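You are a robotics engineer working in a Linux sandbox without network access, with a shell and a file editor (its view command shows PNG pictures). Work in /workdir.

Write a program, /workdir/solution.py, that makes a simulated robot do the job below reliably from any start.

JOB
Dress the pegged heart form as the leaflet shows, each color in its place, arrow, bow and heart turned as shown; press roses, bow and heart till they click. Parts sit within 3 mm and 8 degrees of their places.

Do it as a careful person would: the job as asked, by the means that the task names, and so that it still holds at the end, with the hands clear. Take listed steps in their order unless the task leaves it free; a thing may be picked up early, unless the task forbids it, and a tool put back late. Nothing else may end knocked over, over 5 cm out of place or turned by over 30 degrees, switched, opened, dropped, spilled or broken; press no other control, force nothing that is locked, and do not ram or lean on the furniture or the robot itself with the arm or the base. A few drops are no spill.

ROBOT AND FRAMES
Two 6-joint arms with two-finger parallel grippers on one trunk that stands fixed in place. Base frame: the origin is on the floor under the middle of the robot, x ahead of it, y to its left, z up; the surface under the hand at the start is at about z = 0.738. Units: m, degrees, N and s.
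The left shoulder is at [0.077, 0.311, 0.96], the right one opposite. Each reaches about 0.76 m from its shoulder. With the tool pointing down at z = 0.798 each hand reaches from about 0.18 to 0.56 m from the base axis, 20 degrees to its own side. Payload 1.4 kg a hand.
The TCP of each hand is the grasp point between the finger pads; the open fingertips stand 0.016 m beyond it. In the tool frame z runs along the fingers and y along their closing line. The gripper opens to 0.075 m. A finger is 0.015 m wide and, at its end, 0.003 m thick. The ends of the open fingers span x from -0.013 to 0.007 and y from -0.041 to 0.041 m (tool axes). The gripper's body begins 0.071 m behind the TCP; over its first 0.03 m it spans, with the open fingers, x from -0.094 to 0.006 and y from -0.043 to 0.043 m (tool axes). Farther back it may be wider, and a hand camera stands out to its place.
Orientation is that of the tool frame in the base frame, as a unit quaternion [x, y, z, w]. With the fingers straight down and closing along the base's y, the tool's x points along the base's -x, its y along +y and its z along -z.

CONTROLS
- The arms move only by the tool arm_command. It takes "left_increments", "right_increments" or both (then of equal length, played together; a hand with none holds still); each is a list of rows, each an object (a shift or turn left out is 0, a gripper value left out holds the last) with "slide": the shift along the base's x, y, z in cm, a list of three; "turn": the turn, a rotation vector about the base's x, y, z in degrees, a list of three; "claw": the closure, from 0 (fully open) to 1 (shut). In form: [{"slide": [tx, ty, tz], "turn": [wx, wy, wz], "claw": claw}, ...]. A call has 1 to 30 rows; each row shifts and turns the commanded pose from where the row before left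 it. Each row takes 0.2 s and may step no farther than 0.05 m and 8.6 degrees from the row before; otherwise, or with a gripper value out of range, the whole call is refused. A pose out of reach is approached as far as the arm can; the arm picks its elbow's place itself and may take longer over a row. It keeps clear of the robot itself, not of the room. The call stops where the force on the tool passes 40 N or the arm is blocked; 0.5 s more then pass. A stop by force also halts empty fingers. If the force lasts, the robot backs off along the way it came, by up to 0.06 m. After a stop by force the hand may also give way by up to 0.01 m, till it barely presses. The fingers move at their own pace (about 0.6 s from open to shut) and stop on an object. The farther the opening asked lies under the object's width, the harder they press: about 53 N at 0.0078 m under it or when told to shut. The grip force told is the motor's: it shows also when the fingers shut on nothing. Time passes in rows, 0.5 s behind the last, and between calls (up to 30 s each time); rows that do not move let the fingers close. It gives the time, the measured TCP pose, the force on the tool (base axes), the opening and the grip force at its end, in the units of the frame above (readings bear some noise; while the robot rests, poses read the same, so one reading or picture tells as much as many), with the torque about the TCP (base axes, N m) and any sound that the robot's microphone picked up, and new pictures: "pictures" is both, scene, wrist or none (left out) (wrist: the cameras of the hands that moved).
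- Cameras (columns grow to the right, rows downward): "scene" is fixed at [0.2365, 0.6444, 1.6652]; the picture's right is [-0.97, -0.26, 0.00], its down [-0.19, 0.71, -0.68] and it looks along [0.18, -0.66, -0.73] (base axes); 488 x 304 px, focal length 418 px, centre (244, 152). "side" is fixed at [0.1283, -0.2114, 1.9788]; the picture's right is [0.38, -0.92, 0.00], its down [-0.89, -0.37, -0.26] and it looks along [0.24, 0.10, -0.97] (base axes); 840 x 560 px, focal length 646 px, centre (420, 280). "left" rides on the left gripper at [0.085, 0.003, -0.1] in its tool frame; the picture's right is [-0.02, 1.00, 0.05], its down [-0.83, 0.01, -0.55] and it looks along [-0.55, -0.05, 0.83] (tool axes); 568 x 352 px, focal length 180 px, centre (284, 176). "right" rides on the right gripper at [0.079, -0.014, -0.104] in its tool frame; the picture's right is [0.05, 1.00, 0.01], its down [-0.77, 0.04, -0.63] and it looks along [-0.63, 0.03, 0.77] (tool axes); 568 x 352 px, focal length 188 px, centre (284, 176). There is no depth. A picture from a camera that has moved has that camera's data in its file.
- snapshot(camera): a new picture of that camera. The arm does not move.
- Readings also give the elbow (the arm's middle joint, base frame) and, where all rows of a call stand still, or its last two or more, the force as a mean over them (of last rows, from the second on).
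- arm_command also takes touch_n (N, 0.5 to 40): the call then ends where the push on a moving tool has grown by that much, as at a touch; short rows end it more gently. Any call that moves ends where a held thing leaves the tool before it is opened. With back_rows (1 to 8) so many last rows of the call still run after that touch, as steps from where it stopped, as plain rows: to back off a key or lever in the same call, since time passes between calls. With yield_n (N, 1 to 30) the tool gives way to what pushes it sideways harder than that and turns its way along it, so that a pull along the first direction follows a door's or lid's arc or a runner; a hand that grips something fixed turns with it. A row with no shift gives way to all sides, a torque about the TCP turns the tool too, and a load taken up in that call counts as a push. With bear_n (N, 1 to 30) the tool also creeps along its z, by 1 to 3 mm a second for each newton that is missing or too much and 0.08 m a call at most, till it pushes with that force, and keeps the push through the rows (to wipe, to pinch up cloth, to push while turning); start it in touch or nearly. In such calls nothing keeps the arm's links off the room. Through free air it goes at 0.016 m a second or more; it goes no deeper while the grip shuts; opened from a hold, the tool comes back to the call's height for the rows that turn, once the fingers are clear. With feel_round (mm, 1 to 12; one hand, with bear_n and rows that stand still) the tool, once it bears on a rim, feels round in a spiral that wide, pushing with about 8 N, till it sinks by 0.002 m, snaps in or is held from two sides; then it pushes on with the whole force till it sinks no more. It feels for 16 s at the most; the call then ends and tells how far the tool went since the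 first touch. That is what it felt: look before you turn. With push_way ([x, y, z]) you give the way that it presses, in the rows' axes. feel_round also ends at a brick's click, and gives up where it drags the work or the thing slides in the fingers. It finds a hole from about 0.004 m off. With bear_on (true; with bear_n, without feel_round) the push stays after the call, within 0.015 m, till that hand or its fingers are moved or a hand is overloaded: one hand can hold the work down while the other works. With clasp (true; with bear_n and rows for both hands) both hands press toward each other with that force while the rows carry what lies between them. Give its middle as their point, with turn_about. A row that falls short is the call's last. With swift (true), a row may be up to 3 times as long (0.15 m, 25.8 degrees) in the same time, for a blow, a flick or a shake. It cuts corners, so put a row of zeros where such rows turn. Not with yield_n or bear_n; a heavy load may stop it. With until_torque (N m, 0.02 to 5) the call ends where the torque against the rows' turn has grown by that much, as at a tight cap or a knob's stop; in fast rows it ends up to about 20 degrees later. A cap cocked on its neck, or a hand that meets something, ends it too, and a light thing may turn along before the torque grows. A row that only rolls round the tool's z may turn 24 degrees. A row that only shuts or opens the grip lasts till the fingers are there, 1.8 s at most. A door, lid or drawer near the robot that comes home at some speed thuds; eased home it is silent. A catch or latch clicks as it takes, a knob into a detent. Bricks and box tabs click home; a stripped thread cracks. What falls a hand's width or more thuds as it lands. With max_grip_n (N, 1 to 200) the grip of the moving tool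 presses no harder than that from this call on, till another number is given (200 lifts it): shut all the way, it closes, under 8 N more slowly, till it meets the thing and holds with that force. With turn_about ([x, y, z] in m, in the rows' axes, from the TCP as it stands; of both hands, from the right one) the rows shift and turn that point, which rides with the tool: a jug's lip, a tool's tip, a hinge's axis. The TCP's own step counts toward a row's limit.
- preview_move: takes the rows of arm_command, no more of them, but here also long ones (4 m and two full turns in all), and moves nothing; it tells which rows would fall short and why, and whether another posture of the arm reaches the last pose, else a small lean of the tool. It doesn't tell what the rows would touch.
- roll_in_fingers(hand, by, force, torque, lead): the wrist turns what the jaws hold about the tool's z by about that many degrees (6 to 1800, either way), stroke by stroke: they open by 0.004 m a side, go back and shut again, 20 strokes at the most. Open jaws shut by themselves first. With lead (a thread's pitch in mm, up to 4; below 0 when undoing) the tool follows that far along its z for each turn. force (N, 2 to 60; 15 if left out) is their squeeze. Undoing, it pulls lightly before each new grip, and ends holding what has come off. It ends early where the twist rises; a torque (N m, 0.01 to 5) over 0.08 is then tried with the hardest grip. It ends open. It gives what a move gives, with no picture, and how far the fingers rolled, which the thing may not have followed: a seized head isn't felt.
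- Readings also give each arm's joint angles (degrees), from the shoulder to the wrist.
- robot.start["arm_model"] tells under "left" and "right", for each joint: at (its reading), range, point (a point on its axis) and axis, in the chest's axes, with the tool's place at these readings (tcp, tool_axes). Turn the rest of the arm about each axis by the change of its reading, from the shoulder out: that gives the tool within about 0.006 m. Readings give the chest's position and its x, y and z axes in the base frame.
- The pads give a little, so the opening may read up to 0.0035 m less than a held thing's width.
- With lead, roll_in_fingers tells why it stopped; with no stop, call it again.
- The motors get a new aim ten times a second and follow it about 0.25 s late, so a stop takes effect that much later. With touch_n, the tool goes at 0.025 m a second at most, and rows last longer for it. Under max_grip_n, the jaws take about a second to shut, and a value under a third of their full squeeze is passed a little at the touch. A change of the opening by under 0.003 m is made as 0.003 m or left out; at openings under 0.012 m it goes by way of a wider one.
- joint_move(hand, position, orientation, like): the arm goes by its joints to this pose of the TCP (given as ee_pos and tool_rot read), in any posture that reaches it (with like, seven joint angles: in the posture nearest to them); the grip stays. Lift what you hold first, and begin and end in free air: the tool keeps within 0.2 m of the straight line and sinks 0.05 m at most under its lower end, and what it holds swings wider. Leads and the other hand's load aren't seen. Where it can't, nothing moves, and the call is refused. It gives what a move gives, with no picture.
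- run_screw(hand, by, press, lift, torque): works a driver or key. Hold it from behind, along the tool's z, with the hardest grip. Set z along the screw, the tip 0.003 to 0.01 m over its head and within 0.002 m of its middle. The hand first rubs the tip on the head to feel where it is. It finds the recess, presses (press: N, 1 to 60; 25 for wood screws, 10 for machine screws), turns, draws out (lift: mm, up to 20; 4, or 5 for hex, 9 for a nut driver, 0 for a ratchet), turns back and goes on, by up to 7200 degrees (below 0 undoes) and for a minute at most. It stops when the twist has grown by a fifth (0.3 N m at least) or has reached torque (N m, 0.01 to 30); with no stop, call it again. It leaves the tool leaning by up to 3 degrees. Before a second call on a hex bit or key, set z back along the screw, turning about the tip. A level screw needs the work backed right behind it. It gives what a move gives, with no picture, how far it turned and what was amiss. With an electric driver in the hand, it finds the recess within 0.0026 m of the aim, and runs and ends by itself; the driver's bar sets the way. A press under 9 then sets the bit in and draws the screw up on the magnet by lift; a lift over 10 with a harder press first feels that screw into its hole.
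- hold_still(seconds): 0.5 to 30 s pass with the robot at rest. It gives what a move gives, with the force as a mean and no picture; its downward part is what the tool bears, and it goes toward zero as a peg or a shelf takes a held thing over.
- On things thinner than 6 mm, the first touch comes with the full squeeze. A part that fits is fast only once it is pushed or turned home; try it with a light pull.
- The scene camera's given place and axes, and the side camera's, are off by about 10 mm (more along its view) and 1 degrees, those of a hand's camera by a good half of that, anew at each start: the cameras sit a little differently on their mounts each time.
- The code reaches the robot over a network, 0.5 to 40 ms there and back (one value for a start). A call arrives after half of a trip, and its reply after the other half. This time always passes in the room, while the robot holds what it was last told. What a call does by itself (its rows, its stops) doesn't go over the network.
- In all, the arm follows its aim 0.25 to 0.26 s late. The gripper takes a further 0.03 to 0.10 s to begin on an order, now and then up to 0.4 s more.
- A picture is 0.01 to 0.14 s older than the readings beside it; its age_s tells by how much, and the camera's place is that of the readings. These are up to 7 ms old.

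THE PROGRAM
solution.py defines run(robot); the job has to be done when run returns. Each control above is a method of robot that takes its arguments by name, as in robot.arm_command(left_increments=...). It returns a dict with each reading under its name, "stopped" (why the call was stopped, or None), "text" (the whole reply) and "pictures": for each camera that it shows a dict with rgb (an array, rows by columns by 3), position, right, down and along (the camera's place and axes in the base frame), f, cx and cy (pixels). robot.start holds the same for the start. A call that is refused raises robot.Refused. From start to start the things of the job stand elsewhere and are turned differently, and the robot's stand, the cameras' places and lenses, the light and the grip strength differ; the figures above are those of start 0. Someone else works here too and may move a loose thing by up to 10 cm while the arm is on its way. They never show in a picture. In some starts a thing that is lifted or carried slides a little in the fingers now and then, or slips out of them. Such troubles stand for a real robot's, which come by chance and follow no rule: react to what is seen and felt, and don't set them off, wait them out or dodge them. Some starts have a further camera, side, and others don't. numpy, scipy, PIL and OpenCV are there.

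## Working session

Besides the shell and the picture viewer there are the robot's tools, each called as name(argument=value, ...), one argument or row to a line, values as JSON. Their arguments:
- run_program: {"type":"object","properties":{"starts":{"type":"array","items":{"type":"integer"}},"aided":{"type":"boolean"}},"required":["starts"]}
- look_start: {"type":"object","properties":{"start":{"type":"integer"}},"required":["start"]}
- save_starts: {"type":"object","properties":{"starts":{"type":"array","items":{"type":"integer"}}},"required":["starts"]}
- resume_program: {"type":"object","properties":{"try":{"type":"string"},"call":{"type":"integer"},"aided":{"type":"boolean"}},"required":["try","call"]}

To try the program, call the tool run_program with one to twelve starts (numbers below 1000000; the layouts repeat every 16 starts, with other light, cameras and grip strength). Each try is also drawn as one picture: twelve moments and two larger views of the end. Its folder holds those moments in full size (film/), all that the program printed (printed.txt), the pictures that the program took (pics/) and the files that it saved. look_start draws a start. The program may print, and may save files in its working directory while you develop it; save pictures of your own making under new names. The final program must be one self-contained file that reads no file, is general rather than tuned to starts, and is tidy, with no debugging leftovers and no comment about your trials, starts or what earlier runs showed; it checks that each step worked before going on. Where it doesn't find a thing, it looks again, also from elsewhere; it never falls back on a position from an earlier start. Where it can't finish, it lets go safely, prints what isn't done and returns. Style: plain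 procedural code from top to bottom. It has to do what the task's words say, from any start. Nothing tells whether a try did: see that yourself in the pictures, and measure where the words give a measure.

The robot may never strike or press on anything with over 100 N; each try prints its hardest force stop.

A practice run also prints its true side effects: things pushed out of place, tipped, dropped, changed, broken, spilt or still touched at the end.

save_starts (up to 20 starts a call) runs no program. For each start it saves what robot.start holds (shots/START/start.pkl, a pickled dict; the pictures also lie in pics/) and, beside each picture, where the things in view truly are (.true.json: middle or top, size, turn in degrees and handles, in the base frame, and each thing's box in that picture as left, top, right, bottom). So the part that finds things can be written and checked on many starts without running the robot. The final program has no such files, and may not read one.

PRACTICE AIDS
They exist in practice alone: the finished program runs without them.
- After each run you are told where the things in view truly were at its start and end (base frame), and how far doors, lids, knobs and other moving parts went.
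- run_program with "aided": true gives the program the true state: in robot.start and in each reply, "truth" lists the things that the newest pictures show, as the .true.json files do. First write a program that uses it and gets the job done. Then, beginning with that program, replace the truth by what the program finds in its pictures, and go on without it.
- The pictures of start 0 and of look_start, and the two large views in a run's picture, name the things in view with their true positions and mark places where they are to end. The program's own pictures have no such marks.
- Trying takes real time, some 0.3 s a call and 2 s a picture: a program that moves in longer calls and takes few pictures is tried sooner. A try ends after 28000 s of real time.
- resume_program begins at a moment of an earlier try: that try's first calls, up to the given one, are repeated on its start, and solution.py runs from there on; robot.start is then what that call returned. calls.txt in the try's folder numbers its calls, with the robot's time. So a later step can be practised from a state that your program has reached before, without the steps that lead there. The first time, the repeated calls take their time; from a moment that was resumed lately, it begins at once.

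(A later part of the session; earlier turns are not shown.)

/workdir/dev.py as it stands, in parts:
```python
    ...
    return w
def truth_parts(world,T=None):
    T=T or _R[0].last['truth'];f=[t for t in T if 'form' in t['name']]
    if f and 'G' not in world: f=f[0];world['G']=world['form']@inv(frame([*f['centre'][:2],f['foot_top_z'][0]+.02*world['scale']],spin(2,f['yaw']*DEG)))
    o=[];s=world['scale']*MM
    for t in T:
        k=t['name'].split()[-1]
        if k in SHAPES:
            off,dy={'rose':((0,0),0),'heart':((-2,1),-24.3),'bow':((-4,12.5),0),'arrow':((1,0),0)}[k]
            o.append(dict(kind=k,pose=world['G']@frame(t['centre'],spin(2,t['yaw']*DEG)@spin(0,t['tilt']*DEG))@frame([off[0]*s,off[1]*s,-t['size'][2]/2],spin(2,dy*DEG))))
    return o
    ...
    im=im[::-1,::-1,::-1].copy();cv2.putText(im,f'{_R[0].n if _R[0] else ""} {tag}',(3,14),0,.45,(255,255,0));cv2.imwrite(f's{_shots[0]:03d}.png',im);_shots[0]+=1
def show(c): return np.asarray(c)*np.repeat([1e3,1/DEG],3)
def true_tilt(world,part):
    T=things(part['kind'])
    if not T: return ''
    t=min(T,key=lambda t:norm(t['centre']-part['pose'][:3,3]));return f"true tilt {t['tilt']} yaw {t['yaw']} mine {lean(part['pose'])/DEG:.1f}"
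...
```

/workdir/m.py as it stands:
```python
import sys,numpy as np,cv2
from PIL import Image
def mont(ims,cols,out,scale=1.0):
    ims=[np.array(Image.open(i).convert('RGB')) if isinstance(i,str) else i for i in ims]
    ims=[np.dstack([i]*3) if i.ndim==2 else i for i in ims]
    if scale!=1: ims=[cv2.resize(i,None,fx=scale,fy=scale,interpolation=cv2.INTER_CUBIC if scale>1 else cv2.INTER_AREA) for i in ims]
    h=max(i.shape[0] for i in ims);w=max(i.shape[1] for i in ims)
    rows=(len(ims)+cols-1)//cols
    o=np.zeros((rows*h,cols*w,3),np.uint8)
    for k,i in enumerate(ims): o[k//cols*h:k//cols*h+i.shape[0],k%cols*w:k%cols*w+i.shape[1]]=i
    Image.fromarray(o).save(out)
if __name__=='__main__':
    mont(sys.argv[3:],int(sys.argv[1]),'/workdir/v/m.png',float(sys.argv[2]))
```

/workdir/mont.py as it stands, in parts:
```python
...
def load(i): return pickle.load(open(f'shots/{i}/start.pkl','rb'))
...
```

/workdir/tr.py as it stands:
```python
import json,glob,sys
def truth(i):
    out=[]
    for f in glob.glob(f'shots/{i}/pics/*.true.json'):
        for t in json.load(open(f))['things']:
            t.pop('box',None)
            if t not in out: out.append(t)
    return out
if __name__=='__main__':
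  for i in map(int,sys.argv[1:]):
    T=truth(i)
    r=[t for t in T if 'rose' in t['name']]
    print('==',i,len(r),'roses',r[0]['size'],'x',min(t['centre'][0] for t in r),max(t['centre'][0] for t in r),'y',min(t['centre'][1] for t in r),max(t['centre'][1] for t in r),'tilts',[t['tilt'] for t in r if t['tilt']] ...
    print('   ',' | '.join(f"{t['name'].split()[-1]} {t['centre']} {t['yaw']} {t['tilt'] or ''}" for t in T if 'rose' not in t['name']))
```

run_program(
  starts=[0,1,2,3,4,5,6,7],
  aided=true,
)

```text
start 0: the program ran to its end; ended at 129 s after 46 calls; force stops 0; side effects: none; picture: runs/015_start0/film.png
truly, at the start (base frame, m): pegged heart form middle [0.439, -0.225, 0.761], turned -104.0 degrees; cupid arrow middle [0.414, -0.603, 0.757], turned -45.0 degrees; pop-on rose middle [0.673, 0.02, 0.757], turned -16.0 degrees; pop-on rose middle [0.517, 0.12, 0.765], turned 49.0 degrees; pop-on rose middle [0.466, 0.075, 0.765], turned -39.0 degrees; pop-on rose middle [0.307, -0.019, 0.765], turned 101.0 degrees; pop-on rose middle [0.58, 0.139, 0.765], turned 92.0 degrees; pop-on rose middle [0.509, 0.004, 0.765], turned 112.0 degrees; pop-on rose middle [0.447, 0.154, 0.765], turned -172.0 degrees; pop-on rose middle [0.367, 0.056, 0.765], turned -142.0 degrees; pop-on rose middle [0.469, 0.23, 0.757], turned -117.0 degrees; pop-on rose middle [0.568, -0.017, 0.765], turned -125.0 degrees; pop-on rose middle [0.376, 0.142, 0.765], turned -144.0 degrees; ribbon bow middle [0.468, -0.448, 0.755], turned -119.0 degrees; pop-on heart middle [0.368, -0.436, 0.754], turned 29.0 degrees; wreath project board middle [0.436, -0.214, 0.743], turned -99.0 degrees
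truly, at the end (base frame, m): pegged heart form middle [0.439, -0.225, 0.761], turned -104.0 degrees; cupid arrow middle [0.414, -0.603, 0.757], turned -45.0 degrees; pop-on rose middle [0.673, 0.02, 0.757], turned -16.0 degrees; pop-on rose middle [0.517, 0.12, 0.765], turned 49.0 degrees; pop-on rose middle [0.466, 0.075, 0.765], turned -39.0 degrees; pop-on rose middle [0.307, -0.019, 0.765], turned 101.0 degrees; pop-on rose middle [0.58, 0.139, 0.765], turned 92.0 degrees; pop-on rose middle [0.509, 0.004, 0.765], turned 112.0 degrees; pop-on rose middle [0.447, 0.154, 0.765], turned -172.0 degrees; pop-on rose middle [0.367, 0.056, 0.765], turned -142.0 degrees; pop-on rose middle [0.469, 0.23, 0.757], turned -117.0 degrees; pop-on rose middle [0.568, -0.017, 0.765], turned -125.0 degrees; pop-on rose middle [0.376, 0.142, 0.765], turned -144.0 degrees; ribbon bow middle [0.468, -0.448, 0.755], turned -119.0 degrees; pop-on heart middle [0.368, -0.436, 0.754], turned 29.0 degrees; wreath project board middle [0.436, -0.214, 0.743], turned -99.0 degrees

start 1: the program ran to its end; ended at 126 s after 46 calls; force stops 0; side effects: none; picture: runs/015_start1/film.png
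truly, at the start (base frame, m): pegged heart form middle [0.487, -0.19, 0.764], turned -89.0 degrees; cupid arrow middle [0.484, -0.525, 0.759], turned 24.0 degrees; pop-on rose middle [0.54, 0.106, 0.768], turned 79.0 degrees; pop-on rose middle [0.567, 0.2, 0.768], turned -23.0 degrees; pop-on rose middle [0.474, 0.254, 0.76], turned 114.0 degrees; pop-on rose middle [0.366, 0.217, 0.768], turned -170.0 degrees; pop-on rose middle [0.344, -0.011, 0.768], turned 157.0 degrees; pop-on rose middle [0.624, 0.034, 0.768], turned -152.0 degrees; pop-on rose middle [0.441, 0.05, 0.768], turned 91.0 degrees; pop-on rose middle [0.626, 0.114, 0.768], turned -23.0 degrees; pop-on rose middle [0.663, 0.201, 0.76], turned 107.0 degrees; pop-on rose middle [0.499, 0.171, 0.768], turned 129.0 degrees; pop-on rose middle [0.426, 0.129, 0.768], turned 155.0 degrees; ribbon bow middle [0.558, -0.409, 0.757], turned -108.0 degrees; pop-on heart middle [0.362, -0.411, 0.756], turned -115.0 degrees; wreath project board middle [0.484, -0.179, 0.744], turned -88.0 degrees
truly, at the end (base frame, m): pegged heart form middle [0.487, -0.19, 0.764], turned -89.0 degrees; cupid arrow middle [0.484, -0.525, 0.759], turned 24.0 degrees; pop-on rose middle [0.54, 0.106, 0.768], turned 79.0 degrees; pop-on rose middle [0.567, 0.2, 0.768], turned -23.0 degrees; pop-on rose middle [0.474, 0.254, 0.76], turned 114.0 degrees; pop-on rose middle [0.366, 0.217, 0.768], turned -170.0 degrees; pop-on rose middle [0.344, -0.011, 0.768], turned 157.0 degrees; pop-on rose middle [0.624, 0.034, 0.768], turned -152.0 degrees; pop-on rose middle [0.441, 0.05, 0.768], turned 91.0 degrees; pop-on rose middle [0.626, 0.114, 0.768], turned -23.0 degrees; pop-on rose middle [0.663, 0.201, 0.76], turned 107.0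 degrees; pop-on rose middle [0.499, 0.171, 0.768], turned 129.0 degrees; pop-on rose middle [0.426, 0.129, 0.768], turned 155.0 degrees; ribbon bow middle [0.558, -0.409, 0.757], turned -108.0 degrees; pop-on heart middle [0.362, -0.411, 0.756], turned -115.0 degrees

start 2: the program ran to its end; ended at 126 s after 47 calls; force stops 0; side effects: none; picture: runs/015_start2/film.png
truly, at the start (base frame, m): pegged heart form middle [0.451, -0.314, 0.763], turned -99.0 degrees; cupid arrow middle [0.409, -0.663, 0.758], turned -176.0 degrees; pop-on rose middle [0.422, -0.034, 0.767], turned -70.0 degrees; pop-on rose middle [0.553, 0.107, 0.758], turned 170.0 degrees; pop-on rose middle [0.377, 0.088, 0.767], turned -112.0 degrees; pop-on rose middle [0.374, 0.012, 0.767], turned -35.0 degrees; pop-on rose middle [0.637, 0.082, 0.758], turned -11.0 degrees; pop-on rose middle [0.644, 0.034, 0.767], turned -62.0 degrees; pop-on rose middle [0.502, 0.037, 0.767], turned -155.0 degrees; pop-on rose middle [0.34, -0.094, 0.767], turned 65.0 degrees; pop-on rose middle [0.568, -0.038, 0.767], turned 137.0 degrees; pop-on rose middle [0.433, 0.038, 0.767], turned 146.0 degrees; pop-on rose middle [0.506, -0.083, 0.767], turned 133.0 degrees; ribbon bow middle [0.485, -0.543, 0.756], turned -117.0 degrees; pop-on heart middle [0.36, -0.495, 0.755], turned -82.0 degrees; wreath project board middle [0.445, -0.308, 0.743], turned -97.0 degrees
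truly, at the end (base frame, m): pegged heart form middle [0.451, -0.314, 0.763], turned -99.0 degrees; cupid arrow middle [0.409, -0.663, 0.758], turned -176.0 degrees; pop-on rose middle [0.422, -0.034, 0.767], turned -70.0 degrees; pop-on rose middle [0.553, 0.107, 0.758], turned 170.0 degrees; pop-on rose middle [0.377, 0.088, 0.767], turned -112.0 degrees; pop-on rose middle [0.374, 0.012, 0.767], turned -35.0 degrees; pop-on rose middle [0.637, 0.082, 0.758], turned -11.0 degrees; pop-on rose middle [0.644, 0.034, 0.767], turned -62.0 degrees; pop-on rose middle [0.502, 0.037, 0.767], turned -155.0 degrees; pop-on rose middle [0.34, -0.094, 0.767], turned 65.0 degrees; pop-on rose middle [0.568, -0.038, 0.767], turned 137.0 degrees; pop-on rose middle [0.433, 0.038, 0.767], turned 146.0 degrees; pop-on rose middle [0.506, -0.083, 0.767], turned 133.0 degrees; ribbon bow middle [0.485, -0.543, 0.756], turned -117.0 degrees; pop-on heart middle [0.36, -0.495, 0.755], turned -82.0 degrees; wreath project board middle [0.445, -0.308, 0.743], turned -97.0 degrees

start 3: the program ran to its end; ended at 136 s after 46 calls; force stops 0; side effects: none; picture: runs/015_start3/film.png
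truly, at the start (base frame, m): pegged heart form middle [0.357, -0.09, 0.764], turned -89.0 degrees; cupid arrow middle [0.283, -0.518, 0.758], turned -34.0 degrees; pop-on rose middle [0.542, 0.273, 0.759], turned -34.0 degrees; pop-on rose middle [0.296, 0.097, 0.768], turned -109.0 degrees; pop-on rose middle [0.296, 0.262, 0.768], turned 160.0 degrees; pop-on rose middle [0.448, 0.167, 0.768], turned -53.0 degrees; pop-on rose middle [0.591, 0.115, 0.759], turned 24.0 degrees; pop-on rose middle [0.465, 0.242, 0.768], turned -117.0 degrees; pop-on rose middle [0.252, 0.171, 0.768], turned -140.0 degrees; pop-on rose middle [0.529, 0.168, 0.768], turned -142.0 degrees; pop-on rose middle [0.387, 0.153, 0.768], turned -63.0 degrees; pop-on rose middle [0.403, 0.36, 0.759], turned 5.0 degrees; pop-on rose middle [0.36, 0.102, 0.768], turned -15.0 degrees; ribbon bow middle [0.365, -0.347, 0.757], turned -123.0 degrees; pop-on heart middle [0.217, -0.338, 0.757], turned 79.0 degrees; wreath project board middle [0.35, -0.109, 0.745], turned -103.0 degrees
truly, at the end (base frame, m): pegged heart form middle [0.357, -0.09, 0.764], turned -89.0 degrees; cupid arrow middle [0.283, -0.518, 0.758], turned -34.0 degrees; pop-on rose middle [0.542, 0.273, 0.759], turned -34.0 degrees; pop-on rose middle [0.296, 0.097, 0.768], turned -109.0 degrees; pop-on rose middle [0.296, 0.262, 0.768], turned 160.0 degrees; pop-on rose middle [0.448, 0.167, 0.768], turned -53.0 degrees; pop-on rose middle [0.591, 0.115, 0.759], turned 24.0 degrees; pop-on rose middle [0.465, 0.242, 0.768], turned -117.0 degrees; pop-on rose middle [0.252, 0.171, 0.768], turned -140.0 degrees; pop-on rose middle [0.529, 0.168, 0.768], turned -142.0 degrees; pop-on rose middle [0.387, 0.153, 0.768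], turned -63.0 degrees; pop-on rose middle [0.403, 0.36, 0.759], turned 5.0 degrees; pop-on rose middle [0.36, 0.102, 0.768], turned -15.0 degrees; ribbon bow middle [0.365, -0.347, 0.757], turned -123.0 degrees; pop-on heart middle [0.217, -0.338, 0.757], turned 79.0 degrees

start 4: the program ran to its end; ended at 132 s after 46 calls; force stops 0; side effects: none; picture: runs/015_start4/film.png
truly, at the start (base frame, m): pegged heart form middle [0.383, -0.168, 0.759], turned -99.0 degrees; cupid arrow middle [0.306, -0.48, 0.754], turned 177.0 degrees; pop-on rose middle [0.298, 0.181, 0.763], turned -164.0 degrees; pop-on rose middle [0.311, 0.098, 0.763], turned -157.0 degrees; pop-on rose middle [0.606, 0.081, 0.754], turned 179.0 degrees; pop-on rose middle [0.295, 0.032, 0.763], turned -16.0 degrees; pop-on rose middle [0.536, 0.125, 0.763], turned -146.0 degrees; pop-on rose middle [0.358, 0.008, 0.763], turned -175.0 degrees; pop-on rose middle [0.384, 0.089, 0.763], turned -85.0 degrees; pop-on rose middle [0.516, 0.059, 0.763], turned 162.0 degrees; pop-on rose middle [0.476, 0.11, 0.763], turned 87.0 degrees; pop-on rose middle [0.583, 0.196, 0.754], turned -26.0 degrees; pop-on rose middle [0.431, 0.026, 0.763], turned 90.0 degrees; ribbon bow middle [0.478, -0.625, 0.744], turned -32.0 degrees; pop-on heart middle [0.257, -0.421, 0.752], turned -30.0 degrees; wreath project board middle [0.365, -0.172, 0.74], turned -100.0 degrees
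truly, at the end (base frame, m): pegged heart form middle [0.383, -0.168, 0.759], turned -99.0 degrees; cupid arrow middle [0.306, -0.48, 0.754], turned 177.0 degrees; pop-on rose middle [0.298, 0.181, 0.763], turned -164.0 degrees; pop-on rose middle [0.311, 0.098, 0.763], turned -157.0 degrees; pop-on rose middle [0.606, 0.081, 0.754], turned 179.0 degrees; pop-on rose middle [0.295, 0.032, 0.763], turned -16.0 degrees; pop-on rose middle [0.536, 0.125, 0.763], turned -146.0 degrees; pop-on rose middle [0.358, 0.008, 0.763], turned -175.0 degrees; pop-on rose middle [0.384, 0.089, 0.763], turned -85.0 degrees; pop-on rose middle [0.516, 0.059, 0.763], turned 162.0 degrees; pop-on rose middle [0.476, 0.11, 0.763], turned 87.0 degrees; pop-on rose middle [0.583, 0.196, 0.754], turned -26.0 degrees; pop-on rose middle [0.431, 0.026, 0.763], turned 90.0 degrees; ribbon bow middle [0.478, -0.625, 0.744], turned -32.0 degrees; pop-on heart middle [0.257, -0.421, 0.752], turned -30.0 degrees; wreath project board middle [0.365, -0.172, 0.74], turned -100.0 degrees

start 5: the program ran to its end; ended at 129 s after 46 calls; force stops 0; side effects: none; picture: runs/015_start5/film.png
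truly, at the start (base frame, m): pegged heart form middle [0.467, -0.124, 0.762], turned -91.0 degrees; cupid arrow middle [0.568, -0.507, 0.758], turned -151.0 degrees; pop-on rose middle [0.373, 0.176, 0.766], turned -155.0 degrees; pop-on rose middle [0.626, 0.074, 0.766], turned 64.0 degrees; pop-on rose middle [0.581, 0.243, 0.766], turned -132.0 degrees; pop-on rose middle [0.437, 0.073, 0.766], turned 70.0 degrees; pop-on rose middle [0.611, 0.195, 0.766], turned 30.0 degrees; pop-on rose middle [0.503, 0.146, 0.766], turned -11.0 degrees; pop-on rose middle [0.387, 0.288, 0.757], turned -132.0 degrees; pop-on rose middle [0.361, 0.092, 0.766], turned -58.0 degrees; pop-on rose middle [0.656, 0.289, 0.757], turned 81.0 degrees; pop-on rose middle [0.462, 0.205, 0.766], turned 44.0 degrees; pop-on rose middle [0.326, 0.208, 0.766], turned 156.0 degrees; ribbon bow middle [0.568, -0.347, 0.756], turned -107.0 degrees; pop-on heart middle [0.472, -0.325, 0.755], turned 176.0 degrees
truly, at the end (base frame, m): pegged heart form middle [0.467, -0.124, 0.762], turned -91.0 degrees; cupid arrow middle [0.568, -0.507, 0.758], turned -151.0 degrees; pop-on rose middle [0.373, 0.176, 0.766], turned -155.0 degrees; pop-on rose middle [0.626, 0.074, 0.766], turned 64.0 degrees; pop-on rose middle [0.581, 0.243, 0.766], turned -132.0 degrees; pop-on rose middle [0.437, 0.073, 0.766], turned 70.0 degrees; pop-on rose middle [0.611, 0.195, 0.766], turned 30.0 degrees; pop-on rose middle [0.503, 0.146, 0.766], turned -11.0 degrees; pop-on rose middle [0.387, 0.288, 0.757], turned -132.0 degrees; pop-on rose middle [0.361, 0.092, 0.766], turned -58.0 degrees; pop-on rose middle [0.656, 0.289, 0.757], turned 81.0 degrees; pop-on rose middle [0.462, 0.205, 0.766], turned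 44.0 degrees; pop-on rose middle [0.326, 0.208, 0.766], turned 156.0 degrees; ribbon bow middle [0.568, -0.347, 0.756], turned -107.0 degrees; pop-on heart middle [0.472, -0.325, 0.755], turned 176.0 degrees

start 6: the program ran to its end; ended at 130 s after 46 calls; force stops 0; side effects: none; picture: runs/015_start6/film.png
truly, at the start (base frame, m): pegged heart form middle [0.503, -0.092, 0.757], turned -75.0 degrees; cupid arrow middle [0.619, -0.456, 0.752], turned 53.0 degrees; pop-on rose middle [0.467, 0.15, 0.761], turned -2.0 degrees; pop-on rose middle [0.522, 0.286, 0.761], turned -122.0 degrees; pop-on rose middle [0.504, 0.335, 0.753], turned 4.0 degrees; pop-on rose middle [0.62, 0.196, 0.753], turned 35.0 degrees; pop-on rose middle [0.377, 0.213, 0.761], turned 85.0 degrees; pop-on rose middle [0.545, 0.193, 0.761], turned -83.0 degrees; pop-on rose middle [0.279, 0.147, 0.761], turned 130.0 degrees; pop-on rose middle [0.448, 0.236, 0.761], turned -73.0 degrees; pop-on rose middle [0.549, 0.131, 0.761], turned -121.0 degrees; pop-on rose middle [0.427, 0.099, 0.761], turned 108.0 degrees; pop-on rose middle [0.252, 0.262, 0.753], turned -66.0 degrees; ribbon bow middle [0.608, -0.3, 0.75], turned -97.0 degrees; pop-on heart middle [0.406, -0.295, 0.749], turned -1.0 degrees; wreath project board middle [0.49, -0.103, 0.737], turned -77.0 degrees
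truly, at the end (base frame, m): pegged heart form middle [0.503, -0.092, 0.757], turned -75.0 degrees; cupid arrow middle [0.619, -0.456, 0.752], turned 53.0 degrees; pop-on rose middle [0.467, 0.15, 0.761], turned -2.0 degrees; pop-on rose middle [0.522, 0.286, 0.761], turned -122.0 degrees; pop-on rose middle [0.504, 0.335, 0.753], turned 4.0 degrees; pop-on rose middle [0.62, 0.196, 0.753], turned 35.0 degrees; pop-on rose middle [0.377, 0.213, 0.761], turned 85.0 degrees; pop-on rose middle [0.545, 0.193, 0.761], turned -83.0 degrees; pop-on rose middle [0.279, 0.147, 0.761], turned 130.0 degrees; pop-on rose middle [0.448, 0.236, 0.761], turned -73.0 degrees; pop-on rose middle [0.549, 0.131, 0.761], turned -121.0 degrees; pop-on rose middle [0.427, 0.099, 0.761], turned 108.0 degrees; pop-on rose middle [0.252, 0.262, 0.753], turned -66.0 degrees; ribbon bow middle [0.608, -0.3, 0.75], turned -97.0 degrees; pop-on heart middle [0.406, -0.295, 0.749], turned -1.0 degrees

start 7: the program ran to its end; ended at 120 s after 45 calls; force stops 0; side effects: none; picture: runs/015_start7/film.png
truly, at the start (base frame, m): pegged heart form middle [0.48, -0.227, 0.761], turned -83.0 degrees; cupid arrow middle [0.471, -0.582, 0.757], turned -5.0 degrees; pop-on rose middle [0.343, 0.171, 0.765], turned -114.0 degrees; pop-on rose middle [0.654, 0.119, 0.757], turned -166.0 degrees; pop-on rose middle [0.426, 0.192, 0.757], turned -21.0 degrees; pop-on rose middle [0.502, 0.07, 0.765], turned 113.0 degrees; pop-on rose middle [0.316, 0.077, 0.765], turned 44.0 degrees; pop-on rose middle [0.594, 0.045, 0.765], turned 114.0 degrees; pop-on rose middle [0.445, 0.055, 0.765], turned 51.0 degrees; pop-on rose middle [0.567, 0.154, 0.765], turned 91.0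 degrees; pop-on rose middle [0.519, 0.208, 0.757], turned -87.0 degrees; pop-on rose middle [0.482, 0.125, 0.765], turned 77.0 degrees; pop-on rose middle [0.505, 0.005, 0.765], turned -48.0 degrees; ribbon bow middle [0.541, -0.439, 0.757], turned -110.0 degrees; pop-on heart middle [0.363, -0.632, 0.745], turned 13.0 degrees; wreath project board middle [0.473, -0.216, 0.742], turned -90.0 degrees
truly, at the end (base frame, m): pegged heart form middle [0.48, -0.227, 0.761], turned -83.0 degrees; cupid arrow middle [0.471, -0.582, 0.757], turned -5.0 degrees; pop-on rose middle [0.343, 0.171, 0.765], turned -114.0 degrees; pop-on rose middle [0.654, 0.119, 0.757], turned -166.0 degrees; pop-on rose middle [0.426, 0.192, 0.757], turned -21.0 degrees; pop-on rose middle [0.502, 0.07, 0.765], turned 113.0 degrees; pop-on rose middle [0.316, 0.077, 0.765], turned 44.0 degrees; pop-on rose middle [0.594, 0.045, 0.765], turned 114.0 degrees; pop-on rose middle [0.445, 0.055, 0.765], turned 51.0 degrees; pop-on rose middle [0.567, 0.154, 0.765], turned 91.0 degrees; pop-on rose middle [0.519, 0.208, 0.757], turned -87.0 degrees; pop-on rose middle [0.482, 0.125, 0.765], turned 77.0 degrees; pop-on rose middle [0.505, 0.005, 0.765], turned -48.0 degrees; ribbon bow middle [0.541, -0.439, 0.757], turned -110.0 degrees; pop-on heart middle [0.363, -0.632, 0.745], turned 13.0 degrees; wreath project board middle [0.473, -0.216, 0.742], turned -90.0 degrees
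```

run_program(
  starts=[8,9,10,11,12,13,14,15],
  aided=true,
)

```text
start 8: the program ran to its end; ended at 133 s after 46 calls; force stops 0; side effects: none; picture: runs/016_start8/film.png
truly, at the start (base frame, m): pegged heart form middle [0.491, 0.018, 0.767], turned -46.0 degrees; cupid arrow middle [0.651, -0.314, 0.763], turned 42.0 degrees; pop-on rose middle [0.325, 0.244, 0.771], turned 23.0 degrees; pop-on rose middle [0.586, 0.499, 0.762], turned 129.0 degrees; pop-on rose middle [0.191, 0.282, 0.771], turned -170.0 degrees; pop-on rose middle [0.24, 0.217, 0.771], turned -21.0 degrees; pop-on rose middle [0.308, 0.17, 0.771], turned -161.0 degrees; pop-on rose middle [0.267, 0.12, 0.771], turned -36.0 degrees; pop-on rose middle [0.437, 0.274, 0.771], turned 74.0 degrees; pop-on rose middle [0.332, 0.32, 0.771], turned -150.0 degrees; pop-on rose middle [0.322, 0.432, 0.762], turned -146.0 degrees; pop-on rose middle [0.496, 0.413, 0.762], turned -56.0 degrees; pop-on rose middle [0.255, 0.331, 0.771], turned -20.0 degrees; ribbon bow middle [0.661, -0.145, 0.761], turned -80.0 degrees; pop-on heart middle [0.473, -0.213, 0.76], turned -28.0 degrees; wreath project board middle [0.483, 0.021, 0.748], turned -60.0 degrees
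truly, at the end (base frame, m): pegged heart form middle [0.491, 0.018, 0.767], turned -46.0 degrees; cupid arrow middle [0.651, -0.314, 0.763], turned 42.0 degrees; pop-on rose middle [0.325, 0.244, 0.771], turned 23.0 degrees; pop-on rose middle [0.586, 0.499, 0.762], turned 129.0 degrees; pop-on rose middle [0.191, 0.282, 0.771], turned -170.0 degrees; pop-on rose middle [0.24, 0.217, 0.771], turned -21.0 degrees; pop-on rose middle [0.308, 0.17, 0.771], turned -161.0 degrees; pop-on rose middle [0.267, 0.12, 0.771], turned -36.0 degrees; pop-on rose middle [0.437, 0.274, 0.771], turned 74.0 degrees; pop-on rose middle [0.332, 0.32, 0.771], turned -150.0 degrees; pop-on rose middle [0.322, 0.432, 0.762], turned -146.0 degrees; pop-on rose middle [0.496, 0.413, 0.762], turned -56.0 degrees; pop-on rose middle [0.255, 0.331, 0.771], turned -20.0 degrees; ribbon bow middle [0.661, -0.145, 0.761], turned -80.0 degrees; pop-on heart middle [0.473, -0.213, 0.76], turned -28.0 degrees

start 9: the program ran to its end; ended at 126 s after 47 calls; force stops 0; side effects: none; picture: runs/016_start9/film.png
truly, at the start (base frame, m): pegged heart form middle [0.347, -0.33, 0.754], turned -99.0 degrees; cupid arrow middle [0.304, -0.731, 0.746], turned -29.0 degrees; pop-on rose middle [0.431, -0.038, 0.758], turned -77.0 degrees; pop-on rose middle [0.237, -0.109, 0.758], turned -124.0 degrees; pop-on rose middle [0.345, -0.123, 0.758], turned 39.0 degrees; pop-on rose middle [0.528, -0.129, 0.758], turned -122.0 degrees; pop-on rose middle [0.358, 0.118, 0.75], turned -83.0 degrees; pop-on rose middle [0.427, 0.05, 0.758], turned -6.0 degrees; pop-on rose middle [0.251, 0.032, 0.758], turned -141.0 degrees; pop-on rose middle [0.438, -0.155, 0.758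], turned -157.0 degrees; pop-on rose middle [0.317, -0.046, 0.758], turned 70.0 degrees; pop-on rose middle [0.535, 0.01, 0.758], turned 45.0 degrees; pop-on rose middle [0.331, 0.051, 0.758], turned 96.0 degrees; ribbon bow middle [0.388, -0.537, 0.748], turned -118.0 degrees; pop-on heart middle [0.306, -0.573, 0.747], turned -85.0 degrees; wreath project board middle [0.348, -0.312, 0.735], turned -98.0 degrees
truly, at the end (base frame, m): pegged heart form middle [0.347, -0.33, 0.754], turned -99.0 degrees; cupid arrow middle [0.304, -0.731, 0.746], turned -29.0 degrees; pop-on rose middle [0.431, -0.038, 0.758], turned -77.0 degrees; pop-on rose middle [0.237, -0.109, 0.758], turned -124.0 degrees; pop-on rose middle [0.345, -0.123, 0.758], turned 39.0 degrees; pop-on rose middle [0.528, -0.129, 0.758], turned -122.0 degrees; pop-on rose middle [0.358, 0.118, 0.75], turned -83.0 degrees; pop-on rose middle [0.427, 0.05, 0.758], turned -6.0 degrees; pop-on rose middle [0.251, 0.032, 0.758], turned -141.0 degrees; pop-on rose middle [0.438, -0.155, 0.758], turned -157.0 degrees; pop-on rose middle [0.317, -0.046, 0.758], turned 70.0 degrees; pop-on rose middle [0.535, 0.01, 0.758], turned 45.0 degrees; pop-on rose middle [0.331, 0.051, 0.758], turned 96.0 degrees; ribbon bow middle [0.388, -0.537, 0.748], turned -118.0 degrees; pop-on heart middle [0.306, -0.573, 0.747], turned -85.0 degrees; wreath project board middle [0.348, -0.312, 0.735], turned -98.0 degrees

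start 10: the program ran to its end; ended at 130 s after 46 calls; force stops 0; side effects: none; picture: runs/016_start10/film.png
truly, at the start (base frame, m): pegged heart form middle [0.374, -0.182, 0.758], turned -67.0 degrees; cupid arrow middle [0.349, -0.509, 0.754], turned -173.0 degrees; pop-on rose middle [0.537, 0.092, 0.753], turned 59.0 degrees; pop-on rose middle [0.52, 0.262, 0.753], turned -67.0 degrees; pop-on rose middle [0.342, 0.014, 0.762], turned 65.0 degrees; pop-on rose middle [0.456, 0.166, 0.762], turned -179.0 degrees; pop-on rose middle [0.425, 0.257, 0.753], turned 62.0 degrees; pop-on rose middle [0.301, 0.099, 0.762], turned -49.0 degrees; pop-on rose middle [0.387, 0.1, 0.762], turned -29.0 degrees; pop-on rose middle [0.182, -0.031, 0.762], turned -85.0 degrees; pop-on rose middle [0.231, 0.081, 0.762], turned -81.0 degrees; pop-on rose middle [0.285, 0.177, 0.762], turned -100.0 degrees; pop-on rose middle [0.269, 0.002, 0.762], turned 72.0 degrees; ribbon bow middle [0.441, -0.411, 0.752], turned -105.0 degrees; pop-on heart middle [0.326, -0.404, 0.751], turned -98.0 degrees; wreath project board middle [0.355, -0.192, 0.739], turned -85.0 degrees
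truly, at the end (base frame, m): pegged heart form middle [0.374, -0.182, 0.758], turned -67.0 degrees; cupid arrow middle [0.349, -0.509, 0.754], turned -173.0 degrees; pop-on rose middle [0.537, 0.092, 0.753], turned 59.0 degrees; pop-on rose middle [0.52, 0.262, 0.753], turned -67.0 degrees; pop-on rose middle [0.342, 0.014, 0.762], turned 65.0 degrees; pop-on rose middle [0.425, 0.257, 0.753], turned 62.0 degrees; pop-on rose middle [0.301, 0.099, 0.762], turned -49.0 degrees; pop-on rose middle [0.387, 0.1, 0.762], turned -29.0 degrees; pop-on rose middle [0.182, -0.031, 0.762], turned -85.0 degrees; pop-on rose middle [0.231, 0.081, 0.762], turned -81.0 degrees; pop-on rose middle [0.285, 0.177, 0.762], turned -100.0 degrees; pop-on rose middle [0.269, 0.002, 0.762], turned 72.0 degrees; ribbon bow middle [0.441, -0.411, 0.752], turned -105.0 degrees; pop-on heart middle [0.326, -0.404, 0.751], turned -98.0 degrees; wreath project board middle [0.355, -0.192, 0.739], turned -85.0 degrees

start 11: the program ran to its end; ended at 129 s after 46 calls; force stops 0; side effects: none; picture: runs/016_start11/film.png
truly, at the start (base frame, m): pegged heart form middle [0.472, -0.129, 0.766], turned -80.0 degrees; cupid arrow middle [0.588, -0.518, 0.762], turned 165.0 degrees; pop-on rose middle [0.547, 0.093, 0.77], turned -21.0 degrees; pop-on rose middle [0.479, 0.168, 0.77], turned 84.0 degrees; pop-on rose middle [0.372, 0.082, 0.77], turned -87.0 degrees; pop-on rose middle [0.231, 0.131, 0.77], turned -127.0 degrees; pop-on rose middle [0.52, 0.263, 0.77], turned -143.0 degrees; pop-on rose middle [0.413, 0.158, 0.77], turned 78.0 degrees; pop-on rose middle [0.249, 0.276, 0.761], turned 119.0 degrees; pop-on rose middle [0.35, 0.003, 0.77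], turned 1.0 degrees; pop-on rose middle [0.582, 0.2, 0.761], turned -102.0 degrees; pop-on rose middle [0.333, 0.245, 0.761], turned -80.0 degrees; pop-on rose middle [0.423, 0.246, 0.77], turned 46.0 degrees; ribbon bow middle [0.592, -0.347, 0.76], turned -96.0 degrees; pop-on heart middle [0.466, -0.412, 0.758], turned 4.0 degrees; wreath project board middle [0.471, -0.146, 0.747], turned -76.0 degrees
truly, at the end (base frame, m): pegged heart form middle [0.472, -0.129, 0.766], turned -80.0 degrees; cupid arrow middle [0.588, -0.518, 0.762], turned 165.0 degrees; pop-on rose middle [0.547, 0.093, 0.77], turned -21.0 degrees; pop-on rose middle [0.479, 0.168, 0.77], turned 84.0 degrees; pop-on rose middle [0.372, 0.082, 0.77], turned -87.0 degrees; pop-on rose middle [0.231, 0.131, 0.77], turned -127.0 degrees; pop-on rose middle [0.52, 0.263, 0.77], turned -143.0 degrees; pop-on rose middle [0.413, 0.158, 0.77], turned 78.0 degrees; pop-on rose middle [0.249, 0.276, 0.761], turned 119.0 degrees; pop-on rose middle [0.35, 0.003, 0.77], turned 1.0 degrees; pop-on rose middle [0.582, 0.2, 0.761], turned -102.0 degrees; pop-on rose middle [0.333, 0.245, 0.761], turned -80.0 degrees; pop-on rose middle [0.423, 0.246, 0.77], turned 46.0 degrees; ribbon bow middle [0.592, -0.347, 0.76], turned -96.0 degrees; pop-on heart middle [0.466, -0.412, 0.758], turned 4.0 degrees

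start 12: the program ran to its end; ended at 125 s after 47 calls; force stops 0; side effects: none; picture: runs/016_start12/film.png
truly, at the start (base frame, m): pegged heart form middle [0.391, -0.303, 0.755], turned -97.0 degrees; cupid arrow middle [0.324, -0.658, 0.75], turned -9.0 degrees; pop-on rose middle [0.443, -0.123, 0.759], turned 24.0 degrees; pop-on rose middle [0.496, 0.004, 0.759], turned -156.0 degrees; pop-on rose middle [0.43, 0.154, 0.75], turned -2.0 degrees; pop-on rose middle [0.339, -0.025, 0.759], turned -148.0 degrees; pop-on rose middle [0.451, -0.048, 0.759], turned -149.0 degrees; pop-on rose middle [0.55, 0.109, 0.75], turned 136.0 degrees; pop-on rose middle [0.332, -0.08, 0.759], turned -98.0 degrees; pop-on rose middle [0.578, -0.016, 0.759], turned -106.0 degrees; pop-on rose middle [0.619, -0.094, 0.75], turned 130.0 degrees; pop-on rose middle [0.364, 0.06, 0.759], turned -15.0 degrees; pop-on rose middle [0.417, 0.019, 0.759], turned -22.0 degrees; ribbon bow middle [0.401, -0.525, 0.749], turned -123.0 degrees; pop-on heart middle [0.462, -0.593, 0.748], turned -16.0 degrees; wreath project board middle [0.384, -0.297, 0.736], turned -103.0 degrees
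truly, at the end (base frame, m): pegged heart form middle [0.391, -0.303, 0.755], turned -97.0 degrees; cupid arrow middle [0.324, -0.658, 0.75], turned -9.0 degrees; pop-on rose middle [0.443, -0.123, 0.759], turned 24.0 degrees; pop-on rose middle [0.496, 0.004, 0.759], turned -156.0 degrees; pop-on rose middle [0.43, 0.154, 0.75], turned -2.0 degrees; pop-on rose middle [0.339, -0.025, 0.759], turned -148.0 degrees; pop-on rose middle [0.451, -0.048, 0.759], turned -149.0 degrees; pop-on rose middle [0.55, 0.109, 0.75], turned 136.0 degrees; pop-on rose middle [0.332, -0.08, 0.759], turned -98.0 degrees; pop-on rose middle [0.578, -0.016, 0.759], turned -106.0 degrees; pop-on rose middle [0.619, -0.094, 0.75], turned 130.0 degrees; pop-on rose middle [0.364, 0.06, 0.759], turned -15.0 degrees; pop-on rose middle [0.417, 0.019, 0.759], turned -22.0 degrees; ribbon bow middle [0.401, -0.525, 0.749], turned -123.0 degrees; pop-on heart middle [0.462, -0.593, 0.748], turned -16.0 degrees; wreath project board middle [0.384, -0.297, 0.736], turned -103.0 degrees

start 13: the program ran to its end; ended at 127 s after 46 calls; force stops 0; side effects: none; picture: runs/016_start13/film.png
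truly, at the start (base frame, m): pegged heart form middle [0.301, -0.311, 0.759], turned -119.0 degrees; cupid arrow middle [0.231, -0.739, 0.746], turned -11.0 degrees; pop-on rose middle [0.402, 0.019, 0.763], turned -25.0 degrees; pop-on rose middle [0.455, -0.153, 0.763], turned -161.0 degrees; pop-on rose middle [0.359, 0.121, 0.755], turned 106.0 degrees; pop-on rose middle [0.279, 0.038, 0.763], turned 102.0 degrees; pop-on rose middle [0.523, 0.091, 0.755], turned -87.0 degrees; pop-on rose middle [0.354, -0.13, 0.763], turned 33.0 degrees; pop-on rose middle [0.381, -0.075, 0.763], turned -85.0 degrees; pop-on rose middle [0.289, -0.095, 0.763], turned -118.0 degrees; pop-on rose middle [0.463, -0.07, 0.763], turned 53.0 degrees; pop-on rose middle [0.296, -0.025, 0.763], turned 3.0 degrees; pop-on rose middle [0.229, -0.045, 0.763], turned 2.0 degrees; ribbon bow middle [0.327, -0.554, 0.753], turned -121.0 degrees; pop-on heart middle [0.139, -0.563, 0.752], turned 116.0 degrees; wreath project board middle [0.303, -0.326, 0.74], turned -101.0 degrees
truly, at the end (base frame, m): pegged heart form middle [0.301, -0.311, 0.759], turned -119.0 degrees; cupid arrow middle [0.231, -0.739, 0.746], turned -11.0 degrees; pop-on rose middle [0.402, 0.019, 0.763], turned -25.0 degrees; pop-on rose middle [0.455, -0.153, 0.763], turned -161.0 degrees; pop-on rose middle [0.359, 0.121, 0.755], turned 106.0 degrees; pop-on rose middle [0.279, 0.038, 0.763], turned 102.0 degrees; pop-on rose middle [0.523, 0.091, 0.755], turned -87.0 degrees; pop-on rose middle [0.354, -0.13, 0.763], turned 33.0 degrees; pop-on rose middle [0.381, -0.075, 0.763], turned -85.0 degrees; pop-on rose middle [0.289, -0.095, 0.763], turned -118.0 degrees; pop-on rose middle [0.463, -0.07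, 0.763], turned 53.0 degrees; pop-on rose middle [0.296, -0.025, 0.763], turned 3.0 degrees; pop-on rose middle [0.229, -0.045, 0.763], turned 2.0 degrees; ribbon bow middle [0.327, -0.554, 0.753], turned -121.0 degrees; pop-on heart middle [0.139, -0.563, 0.752], turned 116.0 degrees; wreath project board middle [0.303, -0.326, 0.74], turned -101.0 degrees

start 14: the program ran to its end; ended at 130 s after 46 calls; force stops 0; side effects: none; picture: runs/016_start14/film.png
truly, at the start (base frame, m): pegged heart form middle [0.41, -0.126, 0.761], turned -90.0 degrees; cupid arrow middle [0.322, -0.494, 0.757], turned -14.0 degrees; pop-on rose middle [0.599, 0.079, 0.765], turned 141.0 degrees; pop-on rose middle [0.559, 0.013, 0.765], turned 18.0 degrees; pop-on rose middle [0.407, 0.114, 0.765], turned -35.0 degrees; pop-on rose middle [0.327, 0.145, 0.765], turned -137.0 degrees; pop-on rose middle [0.578, 0.255, 0.756], turned -14.0 degrees; pop-on rose middle [0.343, 0.245, 0.765], turned 89.0 degrees; pop-on rose middle [0.58, 0.168, 0.765], turned 160.0 degrees; pop-on rose middle [0.411, 0.281, 0.756], turned -78.0 degrees; pop-on rose middle [0.346, 0.061, 0.765], turned -157.0 degrees; pop-on rose middle [0.486, 0.269, 0.756], turned -105.0 degrees; pop-on rose middle [0.645, 0.229, 0.756], turned -93.0 degrees; ribbon bow middle [0.431, -0.386, 0.755], turned -118.0 degrees; pop-on heart middle [0.251, -0.53, 0.754], turned -127.0 degrees; wreath project board middle [0.396, -0.147, 0.742], turned -98.0 degrees
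truly, at the end (base frame, m): pegged heart form middle [0.41, -0.126, 0.761], turned -90.0 degrees; cupid arrow middle [0.322, -0.494, 0.757], turned -14.0 degrees; pop-on rose middle [0.599, 0.079, 0.765], turned 141.0 degrees; pop-on rose middle [0.559, 0.013, 0.765], turned 18.0 degrees; pop-on rose middle [0.407, 0.114, 0.765], turned -35.0 degrees; pop-on rose middle [0.327, 0.145, 0.765], turned -137.0 degrees; pop-on rose middle [0.578, 0.255, 0.756], turned -14.0 degrees; pop-on rose middle [0.343, 0.245, 0.765], turned 89.0 degrees; pop-on rose middle [0.58, 0.168, 0.765], turned 160.0 degrees; pop-on rose middle [0.411, 0.281, 0.756], turned -78.0 degrees; pop-on rose middle [0.346, 0.061, 0.765], turned -157.0 degrees; pop-on rose middle [0.486, 0.269, 0.756], turned -105.0 degrees; pop-on rose middle [0.645, 0.229, 0.756], turned -93.0 degrees; ribbon bow middle [0.431, -0.386, 0.755], turned -118.0 degrees; pop-on heart middle [0.251, -0.53, 0.754], turned -127.0 degrees

start 15: the program ran to its end; ended at 128 s after 46 calls; force stops 0; side effects: none; picture: runs/016_start15/film.png
truly, at the start (base frame, m): pegged heart form middle [0.471, -0.181, 0.772], turned -75.0 degrees; cupid arrow middle [0.527, -0.602, 0.767], turned 135.0 degrees; pop-on rose middle [0.403, 0.214, 0.768], turned -103.0 degrees; pop-on rose middle [0.282, 0.162, 0.776], turned 29.0 degrees; pop-on rose middle [0.394, 0.147, 0.776], turned -153.0 degrees; pop-on rose middle [0.547, 0.101, 0.776], turned -150.0 degrees; pop-on rose middle [0.5, 0.232, 0.768], turned -102.0 degrees; pop-on rose middle [0.537, 0.027, 0.776], turned -167.0 degrees; pop-on rose middle [0.349, -0.018, 0.776], turned 116.0 degrees; pop-on rose middle [0.405, 0.045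, 0.776], turned 129.0 degrees; pop-on rose middle [0.465, 0.025, 0.776], turned 162.0 degrees; pop-on rose middle [0.438, 0.104, 0.776], turned 10.0 degrees; pop-on rose middle [0.343, 0.038, 0.776], turned 38.0 degrees; ribbon bow middle [0.558, -0.412, 0.766], turned -103.0 degrees; pop-on heart middle [0.436, -0.46, 0.765], turned -171.0 degrees; wreath project board middle [0.464, -0.2, 0.753], turned -83.0 degrees
truly, at the end (base frame, m): pegged heart form middle [0.471, -0.181, 0.772], turned -75.0 degrees; cupid arrow middle [0.527, -0.602, 0.767], turned 135.0 degrees; pop-on rose middle [0.403, 0.214, 0.768], turned -103.0 degrees; pop-on rose middle [0.282, 0.162, 0.776], turned 29.0 degrees; pop-on rose middle [0.394, 0.147, 0.776], turned -153.0 degrees; pop-on rose middle [0.547, 0.101, 0.776], turned -150.0 degrees; pop-on rose middle [0.5, 0.232, 0.768], turned -102.0 degrees; pop-on rose middle [0.537, 0.027, 0.776], turned -167.0 degrees; pop-on rose middle [0.349, -0.018, 0.776], turned 116.0 degrees; pop-on rose middle [0.405, 0.045, 0.776], turned 129.0 degrees; pop-on rose middle [0.465, 0.025, 0.776], turned 162.0 degrees; pop-on rose middle [0.438, 0.104, 0.776], turned 10.0 degrees; pop-on rose middle [0.343, 0.038, 0.776], turned 38.0 degrees; ribbon bow middle [0.558, -0.412, 0.766], turned -103.0 degrees; pop-on heart middle [0.436, -0.46, 0.765], turned -171.0 degrees; wreath project board middle [0.464, -0.2, 0.753], turned -83.0 degrees
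```

```bash
cd /workdir && for d in runs/01[56]_*; do echo $d $(tail -n 1 $d/log.txt) $(grep -c reply $d/log.txt); done
```

```text
runs/015_start0 [46 129] 0.6975 0.9641 30 42 4.8854 0
runs/015_start1 [46 126] 1.1417 1.0531 28 42 4.2004 0
runs/015_start2 [47 126] 0.8549 0.9994 26 42 4.2238 0
runs/015_start3 [46 136] 0.666 1.011 35 42 5.2654 0
runs/015_start4 [46 132] 0.7249 0.9385 28 42 4.3423 0
runs/015_start5 [46 128] 1.0233 0.974 22 42 4.02 0
runs/015_start6 [46 130] 0.6823 1.0654 35 42 5.5138 0
runs/015_start7 [45 120] 0.7936 1.0175 33 42 4.6731 0
runs/016_start10 [46 130] 0.9026 0.958 34 42 5.5014 0
runs/016_start11 [46 130] 0.6275 1.002 33 42 5.1515 0
runs/016_start12 [47 125] 0.5586 0.9555 29 42 4.3115 0
runs/016_start13 [46 127] 0.7935 0.9622 26 42 4.5234 0
runs/016_start14 [46 130] 0.9932 0.9657 34 42 4.9533 0
runs/016_start15 [46 128] 0.7807 0.9997 33 42 4.9527 0
runs/016_start8 [46 132] 0.7483 1.0181 35 42 5.6275 0
runs/016_start9 [47 126] 0.701 0.9866 28 42 4.4784 0
```

```bash
cd /workdir && cat > W.py <<'E'
from lib import *
import pickle,time,sys,glob
from tr import truth
from m import mont
np.set_printoptions(precision=2,suppress=True,linewidth=200)
src=open('dev.py').read();exec(src[src.index('def truth_parts'):src.index('_shots=')]);exec(src[src.index('def show'):src.index('def true_tilt')])
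def W(i,gt=True):
    w=pickle.load(open(f'/workdir/runs/{"015" if i<8 else "016"}_start{i}/w0.pkl','rb'))
    if gt: w['truth']=truth_parts(w,truth(i))
    return w
E
python3 -c "
from W import *
w=W(8);mont([v['rgb'][::-1,::-1].copy() for v in w['views'][:20]],4,'v/m.png',0.75)"
```

```text
(no output)
```

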